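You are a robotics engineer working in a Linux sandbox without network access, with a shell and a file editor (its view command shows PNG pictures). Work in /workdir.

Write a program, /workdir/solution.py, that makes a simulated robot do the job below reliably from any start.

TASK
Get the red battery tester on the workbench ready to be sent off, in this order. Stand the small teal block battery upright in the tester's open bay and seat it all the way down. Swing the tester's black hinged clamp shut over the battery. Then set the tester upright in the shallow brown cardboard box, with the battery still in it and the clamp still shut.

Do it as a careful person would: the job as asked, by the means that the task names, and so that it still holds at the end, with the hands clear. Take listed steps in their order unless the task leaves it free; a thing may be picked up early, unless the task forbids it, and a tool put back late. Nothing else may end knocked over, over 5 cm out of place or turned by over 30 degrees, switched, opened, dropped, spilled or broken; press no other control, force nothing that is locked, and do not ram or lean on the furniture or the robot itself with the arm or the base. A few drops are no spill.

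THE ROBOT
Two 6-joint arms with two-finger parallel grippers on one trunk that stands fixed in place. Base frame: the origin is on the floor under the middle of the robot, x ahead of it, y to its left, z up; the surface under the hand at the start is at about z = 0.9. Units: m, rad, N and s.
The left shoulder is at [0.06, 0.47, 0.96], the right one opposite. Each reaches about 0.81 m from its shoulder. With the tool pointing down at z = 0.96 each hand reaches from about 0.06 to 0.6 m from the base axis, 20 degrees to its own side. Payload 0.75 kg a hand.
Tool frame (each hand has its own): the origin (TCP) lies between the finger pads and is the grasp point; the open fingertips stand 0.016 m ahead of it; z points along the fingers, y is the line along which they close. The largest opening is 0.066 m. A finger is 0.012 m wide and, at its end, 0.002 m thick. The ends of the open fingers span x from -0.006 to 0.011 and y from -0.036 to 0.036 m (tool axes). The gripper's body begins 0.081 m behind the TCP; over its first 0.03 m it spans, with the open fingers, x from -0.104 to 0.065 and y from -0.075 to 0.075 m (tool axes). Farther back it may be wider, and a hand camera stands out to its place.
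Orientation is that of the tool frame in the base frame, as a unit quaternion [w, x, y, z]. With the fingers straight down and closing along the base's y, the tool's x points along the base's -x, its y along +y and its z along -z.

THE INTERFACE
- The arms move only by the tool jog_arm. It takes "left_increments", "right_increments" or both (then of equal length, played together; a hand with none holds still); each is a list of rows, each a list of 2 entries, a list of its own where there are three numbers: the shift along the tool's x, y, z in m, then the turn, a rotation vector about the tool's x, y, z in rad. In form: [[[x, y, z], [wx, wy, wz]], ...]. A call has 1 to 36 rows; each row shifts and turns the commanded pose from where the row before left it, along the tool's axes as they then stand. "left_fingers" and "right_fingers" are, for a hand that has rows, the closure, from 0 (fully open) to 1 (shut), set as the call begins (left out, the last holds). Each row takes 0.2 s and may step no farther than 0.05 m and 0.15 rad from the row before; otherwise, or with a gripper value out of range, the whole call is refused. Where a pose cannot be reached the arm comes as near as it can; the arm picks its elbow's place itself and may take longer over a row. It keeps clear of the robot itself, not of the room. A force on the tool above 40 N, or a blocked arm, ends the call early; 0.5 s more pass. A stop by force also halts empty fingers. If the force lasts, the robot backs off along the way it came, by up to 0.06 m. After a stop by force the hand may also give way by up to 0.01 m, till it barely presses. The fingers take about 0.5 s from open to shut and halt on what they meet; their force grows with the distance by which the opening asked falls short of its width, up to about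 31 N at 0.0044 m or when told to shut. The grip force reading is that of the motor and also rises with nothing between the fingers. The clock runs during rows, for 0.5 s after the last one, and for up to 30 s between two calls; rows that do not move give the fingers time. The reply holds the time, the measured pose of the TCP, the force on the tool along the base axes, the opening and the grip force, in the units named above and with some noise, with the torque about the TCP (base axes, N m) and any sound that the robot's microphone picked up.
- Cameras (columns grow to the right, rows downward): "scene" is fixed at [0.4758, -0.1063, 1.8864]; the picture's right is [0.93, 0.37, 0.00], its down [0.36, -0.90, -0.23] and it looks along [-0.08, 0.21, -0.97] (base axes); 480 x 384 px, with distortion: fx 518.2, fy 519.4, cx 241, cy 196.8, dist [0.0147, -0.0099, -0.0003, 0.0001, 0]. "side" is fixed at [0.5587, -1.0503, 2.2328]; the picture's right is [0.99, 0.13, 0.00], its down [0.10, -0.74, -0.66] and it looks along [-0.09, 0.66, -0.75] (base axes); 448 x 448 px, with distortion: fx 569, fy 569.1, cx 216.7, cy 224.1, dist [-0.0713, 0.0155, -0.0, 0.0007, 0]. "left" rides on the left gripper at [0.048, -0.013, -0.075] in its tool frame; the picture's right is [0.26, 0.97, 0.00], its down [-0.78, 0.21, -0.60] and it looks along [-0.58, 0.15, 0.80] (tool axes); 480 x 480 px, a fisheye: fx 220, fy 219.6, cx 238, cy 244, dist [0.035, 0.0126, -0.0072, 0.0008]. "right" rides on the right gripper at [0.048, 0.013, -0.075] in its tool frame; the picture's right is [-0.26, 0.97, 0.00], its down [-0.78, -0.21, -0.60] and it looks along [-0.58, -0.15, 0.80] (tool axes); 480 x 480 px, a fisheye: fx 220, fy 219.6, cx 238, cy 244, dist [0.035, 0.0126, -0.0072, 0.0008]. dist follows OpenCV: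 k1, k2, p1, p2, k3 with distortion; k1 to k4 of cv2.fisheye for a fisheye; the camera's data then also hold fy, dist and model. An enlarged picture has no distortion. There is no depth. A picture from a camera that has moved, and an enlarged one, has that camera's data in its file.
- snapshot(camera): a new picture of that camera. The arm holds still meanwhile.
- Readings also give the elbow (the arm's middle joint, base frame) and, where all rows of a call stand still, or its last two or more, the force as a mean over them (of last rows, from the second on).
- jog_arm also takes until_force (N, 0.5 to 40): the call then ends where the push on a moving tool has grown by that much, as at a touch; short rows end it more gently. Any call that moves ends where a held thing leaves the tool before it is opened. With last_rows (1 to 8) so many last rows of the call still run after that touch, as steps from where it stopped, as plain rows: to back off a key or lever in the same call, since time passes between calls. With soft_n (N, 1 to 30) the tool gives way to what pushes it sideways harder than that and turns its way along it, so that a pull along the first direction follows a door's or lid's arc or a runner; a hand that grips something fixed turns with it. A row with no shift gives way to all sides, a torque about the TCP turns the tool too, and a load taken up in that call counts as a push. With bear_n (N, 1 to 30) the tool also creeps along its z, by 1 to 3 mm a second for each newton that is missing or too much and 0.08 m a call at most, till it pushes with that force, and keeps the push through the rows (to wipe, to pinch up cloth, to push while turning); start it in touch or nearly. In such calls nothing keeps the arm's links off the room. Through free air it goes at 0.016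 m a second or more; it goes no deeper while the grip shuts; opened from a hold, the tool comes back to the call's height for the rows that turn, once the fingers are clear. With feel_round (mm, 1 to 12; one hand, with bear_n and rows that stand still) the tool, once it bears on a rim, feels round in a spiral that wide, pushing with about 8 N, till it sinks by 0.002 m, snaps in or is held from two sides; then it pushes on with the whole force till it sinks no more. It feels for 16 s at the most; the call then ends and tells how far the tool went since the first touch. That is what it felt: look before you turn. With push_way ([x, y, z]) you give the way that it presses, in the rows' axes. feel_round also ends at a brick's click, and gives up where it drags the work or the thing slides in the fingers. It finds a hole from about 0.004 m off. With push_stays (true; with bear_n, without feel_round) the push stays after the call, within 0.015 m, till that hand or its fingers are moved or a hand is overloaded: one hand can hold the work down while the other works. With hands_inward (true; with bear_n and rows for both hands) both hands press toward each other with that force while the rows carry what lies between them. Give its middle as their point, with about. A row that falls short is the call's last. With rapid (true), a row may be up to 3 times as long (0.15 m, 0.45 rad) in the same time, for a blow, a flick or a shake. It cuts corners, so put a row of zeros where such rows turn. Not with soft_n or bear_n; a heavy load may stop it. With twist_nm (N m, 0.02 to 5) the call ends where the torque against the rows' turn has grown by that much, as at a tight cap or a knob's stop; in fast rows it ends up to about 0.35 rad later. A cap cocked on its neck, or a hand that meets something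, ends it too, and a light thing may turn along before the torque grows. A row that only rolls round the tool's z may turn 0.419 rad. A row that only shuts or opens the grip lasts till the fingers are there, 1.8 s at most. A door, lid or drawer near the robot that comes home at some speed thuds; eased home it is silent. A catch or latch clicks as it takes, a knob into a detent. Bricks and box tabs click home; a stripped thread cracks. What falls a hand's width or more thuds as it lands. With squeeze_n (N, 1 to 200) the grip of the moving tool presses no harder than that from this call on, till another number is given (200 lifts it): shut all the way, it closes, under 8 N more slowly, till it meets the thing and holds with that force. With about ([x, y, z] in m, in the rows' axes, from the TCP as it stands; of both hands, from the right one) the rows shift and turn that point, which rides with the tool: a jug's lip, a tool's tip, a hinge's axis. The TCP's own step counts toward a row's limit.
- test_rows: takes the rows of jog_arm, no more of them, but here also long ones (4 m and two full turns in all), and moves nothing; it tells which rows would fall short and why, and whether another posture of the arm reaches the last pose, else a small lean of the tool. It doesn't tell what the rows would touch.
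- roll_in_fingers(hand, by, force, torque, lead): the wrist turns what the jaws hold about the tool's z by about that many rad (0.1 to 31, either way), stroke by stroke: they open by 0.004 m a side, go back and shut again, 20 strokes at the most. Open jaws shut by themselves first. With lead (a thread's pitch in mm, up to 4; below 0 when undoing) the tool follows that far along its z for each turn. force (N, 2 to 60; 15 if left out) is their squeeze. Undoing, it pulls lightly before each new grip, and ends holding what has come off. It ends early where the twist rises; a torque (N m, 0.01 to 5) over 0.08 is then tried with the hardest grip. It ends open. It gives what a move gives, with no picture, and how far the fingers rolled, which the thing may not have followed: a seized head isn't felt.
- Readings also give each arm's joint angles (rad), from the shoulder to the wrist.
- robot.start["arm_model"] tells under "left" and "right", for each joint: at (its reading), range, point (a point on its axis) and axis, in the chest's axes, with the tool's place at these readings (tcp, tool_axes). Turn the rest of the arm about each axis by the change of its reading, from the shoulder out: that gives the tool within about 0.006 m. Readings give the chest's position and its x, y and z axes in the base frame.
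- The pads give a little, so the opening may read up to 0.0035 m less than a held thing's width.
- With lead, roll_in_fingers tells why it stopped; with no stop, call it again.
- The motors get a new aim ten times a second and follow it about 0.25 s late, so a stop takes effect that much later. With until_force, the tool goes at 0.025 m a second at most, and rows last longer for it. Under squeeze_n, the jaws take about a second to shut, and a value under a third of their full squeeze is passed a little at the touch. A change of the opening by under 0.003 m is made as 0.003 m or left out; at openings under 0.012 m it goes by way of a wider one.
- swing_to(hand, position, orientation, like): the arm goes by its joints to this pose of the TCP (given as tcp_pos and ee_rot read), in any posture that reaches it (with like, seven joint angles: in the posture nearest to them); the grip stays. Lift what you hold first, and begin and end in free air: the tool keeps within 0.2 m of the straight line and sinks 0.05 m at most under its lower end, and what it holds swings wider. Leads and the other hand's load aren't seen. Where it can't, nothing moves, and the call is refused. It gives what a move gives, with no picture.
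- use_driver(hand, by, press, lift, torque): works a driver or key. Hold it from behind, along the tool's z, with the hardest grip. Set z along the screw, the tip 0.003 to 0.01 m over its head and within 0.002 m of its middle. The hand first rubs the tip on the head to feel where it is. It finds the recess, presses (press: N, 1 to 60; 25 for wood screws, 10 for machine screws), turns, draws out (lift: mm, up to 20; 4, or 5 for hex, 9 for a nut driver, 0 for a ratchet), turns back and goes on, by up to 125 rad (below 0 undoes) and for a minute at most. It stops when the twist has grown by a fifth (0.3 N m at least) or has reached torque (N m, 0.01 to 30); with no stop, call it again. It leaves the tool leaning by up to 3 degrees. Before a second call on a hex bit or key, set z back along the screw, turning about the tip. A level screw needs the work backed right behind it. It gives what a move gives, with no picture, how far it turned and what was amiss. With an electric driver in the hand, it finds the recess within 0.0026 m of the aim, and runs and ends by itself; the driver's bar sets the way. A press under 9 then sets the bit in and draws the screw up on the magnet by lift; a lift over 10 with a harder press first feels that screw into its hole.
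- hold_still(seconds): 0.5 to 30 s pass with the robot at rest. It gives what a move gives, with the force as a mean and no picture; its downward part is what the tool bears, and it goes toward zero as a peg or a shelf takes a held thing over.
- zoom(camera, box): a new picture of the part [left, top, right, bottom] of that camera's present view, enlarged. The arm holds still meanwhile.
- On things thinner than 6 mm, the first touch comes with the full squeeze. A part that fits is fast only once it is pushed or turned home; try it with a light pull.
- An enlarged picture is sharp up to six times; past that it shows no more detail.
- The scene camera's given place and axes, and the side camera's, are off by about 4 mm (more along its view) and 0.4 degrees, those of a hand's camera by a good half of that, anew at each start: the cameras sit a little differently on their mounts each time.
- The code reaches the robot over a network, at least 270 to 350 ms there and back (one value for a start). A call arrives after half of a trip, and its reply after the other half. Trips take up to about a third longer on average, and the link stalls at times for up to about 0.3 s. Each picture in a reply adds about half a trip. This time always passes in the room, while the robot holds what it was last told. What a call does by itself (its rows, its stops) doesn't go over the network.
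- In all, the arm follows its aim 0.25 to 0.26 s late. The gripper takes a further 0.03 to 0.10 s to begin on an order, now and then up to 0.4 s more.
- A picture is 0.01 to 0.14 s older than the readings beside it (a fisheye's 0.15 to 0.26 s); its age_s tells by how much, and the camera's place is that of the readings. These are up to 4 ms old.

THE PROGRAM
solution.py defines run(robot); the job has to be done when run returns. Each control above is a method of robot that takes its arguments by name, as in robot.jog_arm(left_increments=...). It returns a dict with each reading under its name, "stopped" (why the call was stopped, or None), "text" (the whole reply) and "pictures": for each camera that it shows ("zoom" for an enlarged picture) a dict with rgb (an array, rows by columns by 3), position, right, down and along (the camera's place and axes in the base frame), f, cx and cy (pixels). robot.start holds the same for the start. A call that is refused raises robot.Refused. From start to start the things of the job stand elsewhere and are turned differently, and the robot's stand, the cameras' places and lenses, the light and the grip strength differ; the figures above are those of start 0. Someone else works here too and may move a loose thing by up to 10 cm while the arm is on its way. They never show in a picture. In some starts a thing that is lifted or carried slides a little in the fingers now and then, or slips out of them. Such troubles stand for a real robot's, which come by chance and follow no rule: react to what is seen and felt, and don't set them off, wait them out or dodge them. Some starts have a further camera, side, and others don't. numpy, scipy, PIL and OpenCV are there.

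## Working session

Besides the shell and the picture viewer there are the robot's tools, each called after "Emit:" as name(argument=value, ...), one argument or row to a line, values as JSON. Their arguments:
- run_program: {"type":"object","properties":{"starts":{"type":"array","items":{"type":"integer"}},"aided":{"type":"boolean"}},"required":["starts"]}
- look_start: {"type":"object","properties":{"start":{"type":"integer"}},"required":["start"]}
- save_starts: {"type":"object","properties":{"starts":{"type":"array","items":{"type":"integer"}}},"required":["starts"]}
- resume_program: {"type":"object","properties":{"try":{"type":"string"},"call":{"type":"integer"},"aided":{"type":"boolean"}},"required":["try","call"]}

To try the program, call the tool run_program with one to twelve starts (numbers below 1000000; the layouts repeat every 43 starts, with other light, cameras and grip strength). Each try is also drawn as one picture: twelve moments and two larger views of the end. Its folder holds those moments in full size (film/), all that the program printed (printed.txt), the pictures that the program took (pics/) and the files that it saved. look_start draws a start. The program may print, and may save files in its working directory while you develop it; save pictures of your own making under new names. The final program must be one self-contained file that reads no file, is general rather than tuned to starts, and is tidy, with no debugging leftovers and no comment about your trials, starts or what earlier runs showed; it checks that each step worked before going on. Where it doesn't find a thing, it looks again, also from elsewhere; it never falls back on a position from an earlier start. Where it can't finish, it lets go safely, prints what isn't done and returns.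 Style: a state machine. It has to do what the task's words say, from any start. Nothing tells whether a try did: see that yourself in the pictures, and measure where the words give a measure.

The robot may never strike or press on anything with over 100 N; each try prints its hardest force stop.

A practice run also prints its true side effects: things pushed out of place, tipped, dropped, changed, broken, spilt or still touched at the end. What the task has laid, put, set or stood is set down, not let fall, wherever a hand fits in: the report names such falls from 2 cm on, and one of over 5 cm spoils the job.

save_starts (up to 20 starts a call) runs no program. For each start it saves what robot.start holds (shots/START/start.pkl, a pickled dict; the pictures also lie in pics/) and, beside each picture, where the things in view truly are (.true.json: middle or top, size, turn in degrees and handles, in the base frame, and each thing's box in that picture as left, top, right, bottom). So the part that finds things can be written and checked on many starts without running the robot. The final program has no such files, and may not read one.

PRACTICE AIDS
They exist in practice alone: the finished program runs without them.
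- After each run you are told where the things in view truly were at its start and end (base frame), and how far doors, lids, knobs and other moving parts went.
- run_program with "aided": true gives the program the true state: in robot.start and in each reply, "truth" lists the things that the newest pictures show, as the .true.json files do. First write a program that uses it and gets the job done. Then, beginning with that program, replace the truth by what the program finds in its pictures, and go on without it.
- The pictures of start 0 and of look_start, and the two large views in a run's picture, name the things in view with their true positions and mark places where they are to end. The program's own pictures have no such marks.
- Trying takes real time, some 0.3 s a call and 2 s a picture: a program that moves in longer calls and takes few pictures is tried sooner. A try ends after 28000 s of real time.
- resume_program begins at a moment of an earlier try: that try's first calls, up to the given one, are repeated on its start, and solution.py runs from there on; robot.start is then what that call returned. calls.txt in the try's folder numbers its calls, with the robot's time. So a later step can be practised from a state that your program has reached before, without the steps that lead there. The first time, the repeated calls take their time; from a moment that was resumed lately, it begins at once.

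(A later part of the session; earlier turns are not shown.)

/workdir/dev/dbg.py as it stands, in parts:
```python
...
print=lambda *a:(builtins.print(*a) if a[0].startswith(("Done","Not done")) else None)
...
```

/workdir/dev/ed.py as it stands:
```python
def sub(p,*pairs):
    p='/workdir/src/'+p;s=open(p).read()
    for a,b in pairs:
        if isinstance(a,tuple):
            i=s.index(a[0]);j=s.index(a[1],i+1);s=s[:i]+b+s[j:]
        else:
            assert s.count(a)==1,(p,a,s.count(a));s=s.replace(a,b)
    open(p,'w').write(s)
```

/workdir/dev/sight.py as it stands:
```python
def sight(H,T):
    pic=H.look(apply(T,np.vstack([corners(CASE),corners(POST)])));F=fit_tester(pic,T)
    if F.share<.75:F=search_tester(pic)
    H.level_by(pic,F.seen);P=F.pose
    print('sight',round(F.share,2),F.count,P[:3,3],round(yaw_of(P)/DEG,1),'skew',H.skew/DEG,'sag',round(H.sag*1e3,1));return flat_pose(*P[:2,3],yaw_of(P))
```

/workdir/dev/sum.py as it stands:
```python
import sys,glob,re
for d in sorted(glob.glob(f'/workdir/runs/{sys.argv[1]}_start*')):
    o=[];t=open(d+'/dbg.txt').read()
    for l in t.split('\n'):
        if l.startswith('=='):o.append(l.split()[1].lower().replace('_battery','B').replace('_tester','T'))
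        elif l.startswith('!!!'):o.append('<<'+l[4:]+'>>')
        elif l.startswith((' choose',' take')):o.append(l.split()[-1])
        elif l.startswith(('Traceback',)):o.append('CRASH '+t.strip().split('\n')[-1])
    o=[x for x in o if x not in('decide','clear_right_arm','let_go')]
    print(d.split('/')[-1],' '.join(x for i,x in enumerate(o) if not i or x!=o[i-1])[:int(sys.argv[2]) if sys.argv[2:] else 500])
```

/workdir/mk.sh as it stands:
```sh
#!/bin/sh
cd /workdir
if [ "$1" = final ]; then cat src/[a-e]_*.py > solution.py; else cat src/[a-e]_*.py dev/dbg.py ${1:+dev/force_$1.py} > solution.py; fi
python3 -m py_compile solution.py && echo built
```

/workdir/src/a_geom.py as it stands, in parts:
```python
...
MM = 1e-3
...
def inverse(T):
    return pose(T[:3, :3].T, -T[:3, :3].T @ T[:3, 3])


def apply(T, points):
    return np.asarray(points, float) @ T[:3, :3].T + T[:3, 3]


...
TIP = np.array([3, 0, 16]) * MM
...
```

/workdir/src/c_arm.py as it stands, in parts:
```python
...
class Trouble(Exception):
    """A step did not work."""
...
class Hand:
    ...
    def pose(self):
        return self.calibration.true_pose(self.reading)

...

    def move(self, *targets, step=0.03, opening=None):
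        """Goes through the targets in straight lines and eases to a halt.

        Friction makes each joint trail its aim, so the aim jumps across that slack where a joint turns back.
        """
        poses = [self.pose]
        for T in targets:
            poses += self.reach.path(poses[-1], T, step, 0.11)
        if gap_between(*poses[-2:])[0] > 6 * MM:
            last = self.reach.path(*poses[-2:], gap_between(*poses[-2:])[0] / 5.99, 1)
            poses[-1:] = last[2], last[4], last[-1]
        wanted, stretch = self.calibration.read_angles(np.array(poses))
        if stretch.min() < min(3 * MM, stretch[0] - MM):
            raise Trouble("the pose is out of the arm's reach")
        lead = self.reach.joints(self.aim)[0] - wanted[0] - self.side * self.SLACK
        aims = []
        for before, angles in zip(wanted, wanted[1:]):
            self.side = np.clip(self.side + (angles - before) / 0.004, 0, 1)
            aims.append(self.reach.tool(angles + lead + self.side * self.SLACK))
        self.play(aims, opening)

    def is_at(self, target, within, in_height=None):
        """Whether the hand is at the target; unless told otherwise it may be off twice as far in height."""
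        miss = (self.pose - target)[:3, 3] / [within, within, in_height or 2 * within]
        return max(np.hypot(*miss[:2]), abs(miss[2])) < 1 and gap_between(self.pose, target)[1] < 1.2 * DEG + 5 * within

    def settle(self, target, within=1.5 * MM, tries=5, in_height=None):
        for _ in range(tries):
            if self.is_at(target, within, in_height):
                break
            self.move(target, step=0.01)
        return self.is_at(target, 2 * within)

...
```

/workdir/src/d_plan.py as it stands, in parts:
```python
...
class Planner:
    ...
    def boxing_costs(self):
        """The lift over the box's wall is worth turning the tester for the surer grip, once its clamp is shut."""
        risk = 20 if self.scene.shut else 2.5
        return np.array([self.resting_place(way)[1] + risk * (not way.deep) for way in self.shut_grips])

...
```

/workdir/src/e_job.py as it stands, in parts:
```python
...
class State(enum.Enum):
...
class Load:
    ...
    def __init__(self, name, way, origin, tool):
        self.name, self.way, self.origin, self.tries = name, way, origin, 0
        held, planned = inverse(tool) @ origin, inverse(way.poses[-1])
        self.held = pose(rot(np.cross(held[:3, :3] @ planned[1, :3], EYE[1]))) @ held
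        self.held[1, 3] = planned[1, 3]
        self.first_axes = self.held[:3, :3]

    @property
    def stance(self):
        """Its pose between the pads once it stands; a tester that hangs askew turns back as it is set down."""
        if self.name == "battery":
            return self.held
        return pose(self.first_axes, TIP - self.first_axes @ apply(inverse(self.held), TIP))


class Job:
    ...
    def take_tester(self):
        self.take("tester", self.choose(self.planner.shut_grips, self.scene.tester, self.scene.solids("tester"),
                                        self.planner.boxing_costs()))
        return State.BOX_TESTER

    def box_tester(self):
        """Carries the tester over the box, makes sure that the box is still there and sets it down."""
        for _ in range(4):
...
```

```bash
cd /workdir; cat dev/j2.py; python3 dev/j2.py | tail -60 | cut -c1-200
```

```text
import re,glob,sys,numpy as np
for f in sorted(glob.glob('/workdir/runs/0[12]*/dbg.txt')+glob.glob('/workdir/runs/0[3-9]*/dbg.txt')):
    if f.split('/')[-2]<(sys.argv[1] if sys.argv[1:] else '015'):continue
    cur=None;out=[];state=''
    def end(how):
        global cur
        if cur and cur['tips']:
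            t=np.array(cur['tips']);s=np.linalg.norm(t-t[0],axis=1).max()
            out.append(f"{cur['n'][0]}{'box' if cur['box'] else ''}:{cur['g']}^{cur['z']:.0f}"+(f" SLIDE{s:.0f}" if s>3 else '')+how)
        cur=None
    for l in open(f):
        if l.startswith('=='):
            state=l.split()[1]
            if state in('INSPECT','DECIDE','SURVEY'):end('')
        if l.startswith(' take'):cur=dict(n=l.split()[1],g=l.split()[2],tips=[],z=0,box=state=='TAKE_TESTER',z0=None)
        if cur and 'tip in load' in l:cur['tips'].append(list(map(float,l.split('[')[1].split(']')[0].split())))
        m=re.search(r'^   \.(\d+) .*p\[(.*?)\]',l)
        if cur and m:
            z=float(m[2].split()[2])
            if not cur['tips']:cur['z0']=z
            else:cur['z']=max(cur['z'],z-cur['z0'])
        if cur and l.startswith('!!!') and('left the tool' in l or 'slipped' in l):end(' OUT')
    if any('OUT' in o or 'SLIDE' in o for o in out):print(f.split('/')[-2],' | '.join(out))
    else:print(f.split('/')[-2],'-',len(out))
015_start0 - 2
015_start1 t:h-0t40^53 SLIDE7 | b:h90t20^98 SLIDE18
015_start2 t:h-0t40^92 | b:h90t15^88 SLIDE3
015_start4 - 1
015_start7 - 2
015_start8 - 1
016_start1 t:h-0t50^34 OUT
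019_start1 t:h-0t50^136 | b:h90t35^77 | tbox:h90t50^98 SLIDE12 | tbox:h90t45^91 OUT
019_start10 - 2
019_start11 - 2
019_start9 - 4
020_start1 t:h-90t44P^29 | b:h90t20^115 SLIDE6 | b:h90t35^77 SLIDE4 | tbox:h-90t44P^94
020_start9 - 6
021_start12 t:h180t45^45 | b:h-90t40^125 | b:h90t15^133 | tbox:h-90t44P^104 SLIDE3
022_start12 - 4
022_start13 - 4
022_start15 - 3
022_start16 - 3
023_start17 b:h90t25^99 SLIDE15 | t:h-0t50^112 | tbox:h-90t44P^97 SLIDE8
023_start18 b:h90t20^105 SLIDE26 | t:h90t20^51 | tbox:h-90t48P^93
023_start19 - 1
023_start20 - 3
023_start22 - 4
023_start23 - 3
023_start24 - 2
023_start25 - 4
024_start2 - 4
024_start28 t:h-0t45W^88 OUT | t:h-0t50^95 OUT | t:h-0t50^86 OUT | t:h-0t50^102 | b:h180t10^118 | b:h90t20^82 | t:h90t10^57 | tbox:h-90t48P^92
024_start38 - 4
025_start19 - 4
025_start26 - 2
025_start27 - 4
025_start29 - 3
025_start30 - 4
025_start31 t:h90t35^79 OUT | t:h90t55^15 | t:h180t55^32 | b:h180t30^78 | tbox:h90t40^104 OUT
025_start32 - 3
025_start33 b:h-0t30^82 SLIDE4 | t:h-0t50^37 | tbox:h-90t48P^92
026_start34 b:h90t25^81 OUT | b:h-90t50^141 | b:h90t30^53 OUT | b:h90t20^92 SLIDE8 | t:h90t15^54 | tbox:h-90t44P^93
026_start36 b:h-0t-30^122 | b:h90t25^79 OUT | t:h90t5^118 | t:h90t-0^54 | tbox:h-90t56P^96
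026_start37 b:h90t25^78 OUT | b:h-90t-100^134 SLIDE4 | b:h90t50^94 | t:h90t25^52 | tbox:h-90t44P^95
026_start6 b:h90t15^81 OUT | b:h90t15^105 SLIDE17 | tbox:h-90t52P^94
027_start36 b:h-0t-30^119 | b:h90t25^79 OUT | b:h-0t60^106 | b:h90t15^80 | t:h90t-0^57 | tbox:h-90t56P^92
027_start39 t:h-0t50^68 | b:h-0t20^122 | b:h90t15^80 OUT | t:h-90t48P^79
027_start40 t:h-90t48P^43 | b:h90t-30^122 | b:h90t15^80 OUT | b:h90t100^20 SLIDE4 OUT | b:h90t100^89 | b:h90t50^141 SLIDE4 | b:h90t15^89 | tbox:h-90t44P^94
027_start41 b:h-0t20^119 | b:h90t25^80 OUT | b:h90t60^135 | b:h90t25^82 | t:h90t-0^58 | tbox:h-90t52P^91
028_start35 t:h-90t48P^35 SLIDE6 | t:h-90t48P^53 SLIDE16 | t:h-90t48P^38 | b:h90t25^83 | tbox:h-90t52P^101 SLIDE14 OUT | t:h90t-0^58 | tbox:h-90t48P^94
028_start42 - 3
028_start50 t:h-0t50^22 OUT | t:h-0t50^39 | b:h90t15^90 | tbox:h-90t44P^97
028_start55 - 4
028_start74 t:h90t35^54 SLIDE7 | b:h90t15^83 | tbox:h-90t44P^95
028_start82 - 4
```

```bash
cd /workdir; cat runs/02[1-8]_*/dbg.txt | grep '^!!!' | cut -c1-90 | sort | uniq -c | sort -rn; ls -d runs/02[1-8]_* | wc -l
python3 - <<'EOF'
import re,glob,numpy as np
# hunting: consecutive short moves whose height error flips sign with size >=4 both times
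n=0;tot=0
for f in sorted(glob.glob('/workdir/runs/02[1-8]_*/dbg.txt')):
    prev=None;k=0
    for l in open(f):
        m=re.search(r'^   \.(\d+) t\d+ n(\d+) p\[(.*?)\] e\[(.*?)\] .* s(\d+) ',l)
        if not m: prev=None;continue
        e=np.array(list(map(float,m[4].split())));p=np.array(list(map(float,m[3].split())))
        if prev is not None and np.linalg.norm((p-e)-(prev[1]-prev[0]))<2:
            tot+=1
            if e@prev[0]<-0.6*prev[0]@prev[0] and np.linalg.norm(e)>3:n+=1;k+=1
        prev=e,p
    if k:print(f.split('/')[-2],k,end='; ')
print(n,tot)
EOF
```

```text
     12 !!! the tester is not seen standing where it was
     12 !!! no way to do the step from here
      8 !!! the battery has slipped out of the fingers
      8 !!! FORCED drop
      6 !!! the tester has moved
      4 !!! the battery is not seen where it was
      4 !!! the arm stopped short (stopped in row 5 (left hand): the held thing left the tool; the
      3 !!! the tester was not found
      3 !!! the tester is hard to get at
      2 !!! the box was not found
      2 !!! the battery does not sit right in the fingers
      1 !!! the tester has slipped out of the fingers
      1 !!! the tester does not sit right in the fingers
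      1 !!! the fingers did not get round the battery
      1 !!! the battery is hard to get at
      1 !!! the arm stopped short (stopped in row 7 (left hand): the held thing left the tool; the
      1 !!! the arm stopped short (stopped in row 6 (left hand): the held thing left the tool; the
      1 !!! the arm stopped short (stopped in row 4 (left hand): the held thing left the tool; the
      1 !!! the arm stopped short (stopped in row 3 (left hand): the force on the tool passed its 
      1 !!! the arm stopped short (stopped in row 2 (left hand): the force on the tool passed its 
      1 !!! the arm stopped short (stopped in row 10 (left hand): the held thing left the tool; th
      1 !!! the arm stopped short (stopped in row 1 (left hand): the held thing left the tool; the
      1 !!! no clear way for the hand
38
022_start15 1; 023_start18 1; 023_start24 1; 024_start28 1; 024_start38 1; 025_start19 1; 025_start26 1; 025_start30 1; 025_start31 3; 026_start37 2; 027_start39 3; 027_start40 3; 027_start41 2; 028_start35 3; 028_start50 3; 028_start55 1; 028_start74 2; 30 707
```

```bash
cd /workdir/dev; cat > /tmp/e.py <<'EOF'
from ed import sub
sub('c_arm.py',
("def move(self, *targets, step=0.03, opening=None):","def move(self, *targets, step=0.03, opening=None, slack=SLACK):"),
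("wanted[0] - self.side * self.SLACK","wanted[0] - self.side * slack"),
("angles + lead + self.side * self.SLACK","angles + lead + self.side * slack"),
("""        for _ in range(tries):
            if self.is_at(target, within, in_height):
                break
            self.move(target, step=0.01)
""","""        \"\"\"Corrects the hand's pose until it is at the target, more timidly after each overshoot.\"\"\"
        slack = self.SLACK
        for _ in range(tries):
            if self.is_at(target, within, in_height):
                break
            miss = (self.pose - target)[:3, 3]
            self.move(target, step=0.01, slack=slack)
            if (self.pose - target)[:3, 3] @ miss < -0.6 * miss @ miss:
                slack = 0.7 * slack
"""))
sub('e_job.py',
("""        self.first_axes = self.held[:3, :3]
""","""        self.first = self.held.copy()

    @property
    def slide(self):
        \"\"\"How far the fingertips have wandered on it since it was gripped.\"\"\"
        return np.linalg.norm(apply(inverse(self.held), TIP) - apply(inverse(self.first), TIP))
"""),
("""        return pose(self.first_axes, TIP - self.first_axes @ apply(inverse(self.held), TIP))
""","""        axes = self.first[:3, :3]
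        return pose(axes, TIP - axes @ apply(inverse(self.held), TIP))
"""),
("""                                        self.planner.boxing_costs()))
        return State.BOX_TESTER
""","""                                        self.planner.boxing_costs()))
        if self.load.slide > 8 * MM:
            raise Trouble("the tester has slid in the fingers")
        return State.BOX_TESTER
"""))
EOF
python3 - < /tmp/e.py; cd ..; ./mk.sh; cat dev/force_clamp.py; cat dev/force_pinch.py
```

```text
built

_tb=Job.take_battery
def _tb2(s):
    if not hasattr(s,'forced'):
        s.forced=1;dprint('!!! FORCED shut');return s.shut_clamp()
    return _tb(s)
Job.take_battery=_tb2

_sg=Planner.shifting_grips
def _sg2(s):
    if s.scene.loaded or s.scene.shut or J[0].shifts:return _sg(s)
    W=wall_grips(s.scene.clamp)
    for w in W:w.cost=0
    return W
Planner.shifting_grips=_sg2
```

```bash
cd /workdir; ./mk.sh clamp
```

```text
built
```

Emit:
run_program(
  starts=[3,14,21],
  aided=true,
)

```text
start 3: the program ran to its end; ended at 256 s after 139 calls; force stops 0; side effects: none; picture: runs/029_start3/film.png
truly, at the start (base frame, m): block battery middle [0.39, 0.203, 0.924], turned 133.0 degrees; battery tester bay top [0.554, 0.16, 0.93], turned -174.0 degrees; battery tester contact clamp middle [0.594, 0.164, 1.016], turned to 115.0 degrees (shut 0.0, open 115.0); battery tester middle [0.526, 0.191, 0.939], turned -84.0 degrees; ornament box top [0.5, -0.05, 0.904], turned -180.0 degrees; empty can middle [0.4, -0.45, 0.961], turned -90.0 degrees; battery tester test button middle [0.508, 0.155, 0.938], slid to -0.0 (shut 0.0, open 0.004); pool water tester read button middle [0.537, 0.45, 0.943], slid to -0.0 (shut 0.0, open 0.004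); ornament box middle [0.5, -0.05, 0.93], turned -180.0 degrees
truly, at the end (base frame, m): block battery middle [0.429, -0.072, 0.958], turned 0.0 degrees; battery tester bay top [0.43, -0.073, 0.934], turned -90.0 degrees; battery tester contact clamp middle [0.43, -0.077, 0.988], turned to 1.1 degrees (shut 0.0, open 115.0); battery tester middle [0.396, -0.098, 0.943], turned 0.0 degrees; ornament box top [0.5, -0.05, 0.904], turned -180.0 degrees; empty can middle [0.4, -0.45, 0.961], turned -90.0 degrees; ornament box middle [0.5, -0.05, 0.93], turned -180.0 degrees; battery tester test button middle [0.43, -0.12, 0.942], slid to -0.0 (shut 0.0, open 0.004); pool water tester read button middle [0.537, 0.45, 0.943], slid to -0.0 (shut 0.0, open 0.004)
truly, parts that move: battery tester contact clamp turns from 0 (shut) to 115 (open) degrees: 115 at the start, -0 to 115 on the way, 1.1 at the end; battery tester test button slides from 0 (shut) to 4 (open) mm: -0 at the start, -0 to -0 on the way, -0 at the end; pool water tester read button slides from 0 (shut) to 4 (open) mm: -0 at the start, -0 to -0 on the way, -0 at the end; pool water tester light cap turns from 0 (shut) to 110 (open) degrees: -0 at the start, -0 to -0 on the way, -0 at the end; battery drawer slides from 0 (shut) to 400 (open) mm: 0 at the start, 0 to 0 on the way, 0 at the end; date label printer power switch turns from 0 (shut) to 36 (open) degrees: -0 at the start, -0 to -0 on the way, -0 at the end; pool test drawer slides from 0 (shut) to 400 (open) mm: 0 at the start, 0 to 0 on the way, 0 at the end; date label printer print button slides from 0 (shut) to 4 (open) mm: -0 at the start, -0 to -0 on the way, -0 at the end
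Done.

start 14: the program ran to its end; ended at 354 s after 180 calls; force stops 0; side effects: none; picture: runs/029_start14/film.png
truly, at the start (base frame, m): block battery middle [0.416, 0.291, 0.924], turned -84.0 degrees; battery tester bay top [0.605, 0.266, 0.93], turned -69.0 degrees; battery tester contact clamp middle [0.591, 0.304, 1.016], turned to 115.0 degrees (shut 0.0, open 115.0); battery tester middle [0.582, 0.231, 0.939], turned 21.0 degrees; ornament box top [0.49, -0.024, 0.904], turned -4.0 degrees; empty can middle [0.45, -0.45, 0.961], turned -90.0 degrees; battery tester test button middle [0.622, 0.222, 0.938], slid to -0.0 (shut 0.0, open 0.004); pool water tester read button middle [0.587, 0.45, 0.943], slid to -0.0 (shut 0.0, open 0.004); ornament box middle [0.49, -0.024, 0.93], turned -4.0 degrees; pool water tester middle [0.65, 0.45, 0.922], turned -90.0 degrees; pool water tester light cap middle [0.687, 0.45, 0.973], turned to -0.0 degrees (shut 0.0, open 110.0)
truly, at the end (base frame, m): block battery middle [0.563, 0.021, 0.958], turned 76.0 degrees; battery tester bay top [0.563, 0.021, 0.934], turned -13.0 degrees; battery tester contact clamp middle [0.568, 0.02, 0.988], turned to 1.1 degrees (shut 0.0, open 115.0); battery tester middle [0.58, -0.018, 0.943], turned 77.0 degrees; ornament box top [0.49, -0.024, 0.904], turned -4.0 degrees; empty can middle [0.45, -0.45, 0.961], turned -90.0 degrees; ornament box middle [0.49, -0.024, 0.93], turned -4.0 degrees; battery tester test button middle [0.609, 0.01, 0.942], slid to -0.0 (shut 0.0, open 0.004); pool water tester read button middle [0.587, 0.45, 0.943], slid to -0.0 (shut 0.0, open 0.004)
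truly, parts that move: battery tester contact clamp turns from 0 (shut) to 115 (open) degrees: 115 at the start, 1.1 to 115 on the way, 1.1 at the end; battery tester test button slides from 0 (shut) to 4 (open) mm: -0 at the start, -0 to -0 on the way, -0 at the end; pool water tester read button slides from 0 (shut) to 4 (open) mm: -0 at the start, -0 to -0 on the way, -0 at the end; pool water tester light cap turns from 0 (shut) to 110 (open) degrees: -0 at the start, -0 to -0 on the way, -0 at the end; battery drawer slides from 0 (shut) to 400 (open) mm: 0 at the start, 0 to 0 on the way, 0 at the end; pool test drawer slides from 0 (shut) to 400 (open) mm: 0 at the start, 0 to 0 on the way, 0 at the end; date label printer power switch turns from 0 (shut) to 36 (open) degrees: -0 at the start, -0 to -0 on the way, -0 at the end; date label printer print button slides from 0 (shut) to 4 (open) mm: -0 at the start, -0 to -0 on the way, -0 at the end
Done.

start 21: the program ran to its end; ended at 305 s after 165 calls; force stops 0; side effects: none; picture: runs/029_start21/film.png
truly, at the start (base frame, m): block battery middle [0.576, 0.254, 0.924], turned -59.0 degrees; battery tester bay top [0.426, 0.145, 0.93], turned 63.0 degrees; battery tester contact clamp middle [0.408, 0.109, 1.016], turned to 115.0 degrees (shut 0.0, open 115.0); battery tester middle [0.468, 0.152, 0.939], turned 153.0 degrees; ornament box top [0.5, -0.1, 0.904], turned -180.0 degrees; empty can middle [0.4, -0.5, 0.961], turned -90.0 degrees; battery tester test button middle [0.448, 0.187, 0.938], slid to -0.0 (shut 0.0, open 0.004); pool water tester read button middle [0.537, 0.4, 0.943], slid to -0.0 (shut 0.0, open 0.004); pool water tester middle [0.6, 0.4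, 0.922], turned -90.0 degrees; pool water tester light cap middle [0.637, 0.4, 0.973], turned to -0.0 degrees (shut 0.0, open 110.0); test vial middle [0.68, 0.28, 0.931], turned -180.0 degrees; battery drawer middle [0.497, 0.3, 0.742], slid to 0.0 (shut 0.0, open 0.4)
truly, at the end (base frame, m): block battery middle [0.402, -0.085, 0.958], turned 49.0 degrees; battery tester bay top [0.404, -0.085, 0.934], turned -41.0 degrees; battery tester contact clamp middle [0.408, -0.089, 0.988], turned to 1.2 degrees (shut 0.0, open 115.0); battery tester middle [0.4, -0.127, 0.943], turned 49.0 degrees; ornament box top [0.5, -0.1, 0.904], turned -180.0 degrees; empty can middle [0.4, -0.5, 0.961], turned -90.0 degrees; pool water tester read button middle [0.537, 0.4, 0.943], slid to -0.0 (shut 0.0, open 0.004); battery tester test button middle [0.439, -0.116, 0.942], slid to -0.0 (shut 0.0, open 0.004); ornament box middle [0.5, -0.1, 0.93], turned -180.0 degrees
truly, parts that move: battery tester contact clamp turns from 0 (shut) to 115 (open) degrees: 115 at the start, -0 to 115 on the way, 1.2 at the end; battery tester test button slides from 0 (shut) to 4 (open) mm: -0 at the start, -0 to -0 on the way, -0 at the end; pool water tester read button slides from 0 (shut) to 4 (open) mm: -0 at the start, -0 to -0 on the way, -0 at the end; pool water tester light cap turns from 0 (shut) to 110 (open) degrees: -0 at the start, -0 to -0 on the way, -0 at the end; battery drawer slides from 0 (shut) to 400 (open) mm: 0 at the start, 0 to 0 on the way, 0 at the end; pool test drawer slides from 0 (shut) to 400 (open) mm: 0 at the start, 0 to 0 on the way, 0 at the end; date label printer power switch turns from 0 (shut) to 36 (open) degrees: -0 at the start, -0 to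 -0 on the way, -0 at the end; date label printer print button slides from 0 (shut) to 4 (open) mm: -0 at the start, -0 to -0 on the way, -0 at the end
Done.
```

```bash
cd /workdir; python3 dev/sum.py 029 900; grep -n -A45 'FORCED' runs/029_start14/dbg.txt | cut -c1-170 | head -70
```

```text
029_start14 survey shift h-0t50 <<the arm stopped short (stopped in row 8 (left hand): the held thing left the tool; the commanded pose is now the measured one)>> survey shift h-90t48P inspect <<FORCED shut>> shut_clamp h-0t30 inspect <<the tester has moved>> survey takeB h90t20 seatB inspect shut_clamp h180t30 inspect takeT h-90t48P boxT inspect withdraw
029_start21 survey shift h90t25W inspect <<FORCED shut>> shut_clamp h180t45 inspect open_clamp h90t45 inspect takeB h90t25 seatB inspect shut_clamp h180t45 inspect shift h90t15 inspect takeT h-90t48P boxT inspect withdraw
029_start3 survey <<FORCED shut>> shut_clamp h20t45 inspect open_clamp h90t45 inspect takeB h90t30 seatB inspect shut_clamp h20t45 inspect shift h90t20 inspect takeT h-90t48P boxT inspect withdraw
115:!!! FORCED shut
116-== SHUT_CLAMP T(413,413,0.0 y62 l0.0) B(410,290,0.0 y-84 l0.0) cl115 loadedFalse dq[0 -0 0 -1 2 1] off[-1 -3 1]
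117- choose h-0t30
118-   .78 t153 n9 p[357 454 180] e[-3 2 1] q[24 1]6 s208 F14 op66/0 t[419 414 39]61/0 a[416 291 24]-84/0 cl115  
119-   refit_tester #79 0.83 0.83 263 (414,413,0.9 y61 l0.6)
120-   .80 t156 n8 p[373 474 133] e[1 -2 -2] q[3 -7]12 s233 F6 op66/0 t[460 477 39]68/0 a[416 291 24]-84/0 cl115  
121-   .81 t158 n7 p[401 460 140] e[1 0 1] q[1 12]3 s209 F13 op66/0 t[460 477 39]68/0 a[416 291 24]-84/0 cl115  
122-   .82 t160 n6 p[424 447 137] e[1 -0 0] q[5 4]8 s188 F13 op66/0 t[460 477 39]68/0 a[416 291 24]-84/0 cl115  
123-   .83 t162 n6 p[440 438 123] e[-0 -0 -1] q[3 8]13 s183 F13 op66/0 t[460 477 39]68/0 a[416 291 24]-84/0 cl115  
124-   .84 t164 n5 p[427 417 183] e[-1 1 1] q[33 13]2 s150 F8 op66/0 t[460 477 39]68/0 a[416 291 24]-84/0 cl115  
125-== INSPECT T(412,414,0.0 y61 l0.0) B(410,290,0.0 y-84 l0.0) cl0 loadedFalse dq[0 0 -0 -1 2 1] off[-1 -3 1]
126-   .85 t166 n5 p[375 366 188] e[0 0 -1] q[28 2]7 s168 F14 op66/0 t[460 477 39]68/0 a[416 291 24]-84/0 cl115  
127-   refit_tester #86 0.38 0.38 160 (442,449,2.1 y68 l2.2)
128-   search_tester #86 0.90 0.90 381 (454,477,1.4 y68 l0.4)
129-   clamp_angle 115 0.95
130-   fit_tester #86 0.89 0.89 418 (454,477,1.5 y68 l0.4)
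131-   clamp_angle 115 0.95
132-   fit_tester #86 0.89 0.89 418 (454,477,1.5 y68 l0.4)
133-!!! the tester has moved
134-== LET_GO T(454,476,0.0 y68 l0.0) B(410,290,0.0 y-84 l0.0) cl115 loadedFalse dq[0 0 -0 -1 2 1] off[-1 -3 -0]
135-== SURVEY T(454,476,0.0 y68 l0.0) B(410,290,0.0 y-84 l0.0) cl115 loadedFalse dq[0 0 -0 -1 2 1] off[-1 -3 -0]
136-   .87 t172 n12 p[245 147 278] e[1 -2 -2] q[2 14]4 s56 F20 op66/0 t[460 477 39]68/0 a[416 291 24]-84/0 cl115  
137-   .89 t175 n8 p[244 151 281] e[0 1 1] q[35 -4]7 s73 F21 op66/0 t[460 477 39]68/0 a[416 291 24]-84/0 cl115  
138-   search_tester #91 0.86 0.86 408 (455,475,-0.4 y68 l0.2)
139-   search_tester #92 0.79 0.79 370 (457,507,0.7 y68 l0.2)
140-   search_tester None
141-   search_tester #90 0.91 0.91 382 (452,474,2.1 y68 l0.5)
142-   .93 t184 n22 p[436 420 188] e[-0 -1 -1] q[-3 18]7 s106 F16 op66/0 t[460 477 39]68/0 a[416 291 24]-84/0 cl115  
143-   refit_tester #94 0.90 0.90 378 (454,476,-1.1 y68 l0.3)
144-   clamp_angle 115 0.94
145-   fit_tester #94 0.88 0.88 421 (454,476,-1.1 y68 l0.3)
146-   clamp_angle 115 0.94
147-   fit_tester #94 0.88 0.88 421 (454,476,-1.1 y68 l0.3)
148-   search_box (486,-24,0.0 y177 l0.0) 0.39
149-   .96 t192 n24 p[308 185 257] e[1 2 -0] q[-2 16]14 s211 F12 op66/0 t[460 477 39]68/0 a[416 291 24]-84/0 cl115  
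150-   search_box (486,-24,0.0 y177 l0.0) 0.40
151-   .98 t197 n10 p[412 277 157] e[-0 -1 -0] q[1 14]4 s118 F14 op66/0 t[460 477 39]68/0 a[416 291 24]-84/0 cl115  
152-   search_battery #99 0.89 0.55 33 (410,290,5.0 y98 l0.8)
153-   marked_way_round (410,290,5.0 y-82 l0.8) 0.79
154-   find_obstacles [725 329 24 15 60] [646 452 64 102 60] [794 530 14 6 60] [720 322 14 12 72] [642 442 54 98 96] [640 431 100 37 132]
155-   .101 t204 n20 p[616 435 175] e[-1 0 5] q[31 -10]17 s76 F16 op66/0 t[460 477 39]68/0 a[416 291 24]-84/0 cl115  
156-   find_obstacles [724 326 20 15 60] [648 452 100 64 60] [716 328 8 8 72] [644 441 97 51 96] [625 427 83 35 132]
157-== DECIDE T(454,475,0.0 y68 l0.0) B(410,289,0.0 y-82 l0.0) cl115 loadedFalse dq[0 0 -0 -1 2 1] off[-1 -3 1]
158-== TAKE_BATTERY T(454,475,0.0 y68 l0.0) B(410,289,0.0 y-82 l0.0) cl115 loadedFalse dq[0 0 -0 -1 2 1] off[-1 -3 1]
159- choose h90t20
160- take battery h90t20
```

```bash
cd /workdir; python3 - <<'EOF'
s=open('src/a_geom.py').read()
if not s.startswith('"""'):
    s='''"""Seats the block battery in the tester, shuts the clamp over it and sets the tester in the box.

The left hand does the work. Shapes of the things are fitted to the edges in the cameras' pictures, a planner
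picks grips and routes that the arm reaches and that keep clear, and the state machine (Job) checks each step by
sight. After any trouble it lets go safely, surveys the bench anew and goes on from what it finds.
"""

'''+s
    open('src/a_geom.py','w').write(s)
EOF
./mk.sh final; python3 - <<'EOF'
import ast,collections,re
src=open('/workdir/solution.py').read();t=ast.parse(src)
use=collections.Counter()
for n in ast.walk(t):
    if isinstance(n,ast.Name) and isinstance(n.ctx,ast.Load):use[n.id]+=1
    if isinstance(n,ast.Attribute) and isinstance(n.ctx,ast.Load):use[n.attr]+=1
defs=[]
for n in ast.walk(t):
    if isinstance(n,(ast.FunctionDef,ast.ClassDef)):defs.append(n.name)
    if isinstance(n,ast.Name) and isinstance(n.ctx,ast.Store):defs.append(n.id)
    if isinstance(n,ast.Attribute) and isinstance(n.ctx,ast.Store):defs.append(n.attr)
    if isinstance(n,ast.alias):defs.append(n.asname or n.name)
print('unused',sorted({d for d in defs if not use[d]}))
for f in ast.walk(t):
    if isinstance(f,ast.FunctionDef):
        loads={n.id for n in ast.walk(f) if isinstance(n,ast.Name) and isinstance(n.ctx,ast.Load)}
        st={n.id for n in ast.walk(f) if isinstance(n,ast.Name) and isinstance(n.ctx,ast.Store)}|{a.arg for a in f.args.args}
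        u=st-loads-{'_','self'}
        if u:print(f.name,u)
print([i for i,l in enumerate(src.split('\n')) if len(l)>120], len(src.split('\n')))
print([l for l in src.split('\n') if re.search(r'open\(|pickle|truth|trial|earlier|debug|print\(',l)])
EOF
```

```text
built
unused ['_', '__init__', 'box_tester', 'clear_right_arm', 'decide', 'inspect', 'let_go', 'open_clamp', 'seat_battery', 'shut_clamp', 'survey', 'take_battery', 'take_tester', 'withdraw']
[] 2037
['                print(f"{state.name}: {trouble}")', '        print("Not done: " + "; ".join(self.left_to_do()) if self.left_to_do() else "Done.")']
```

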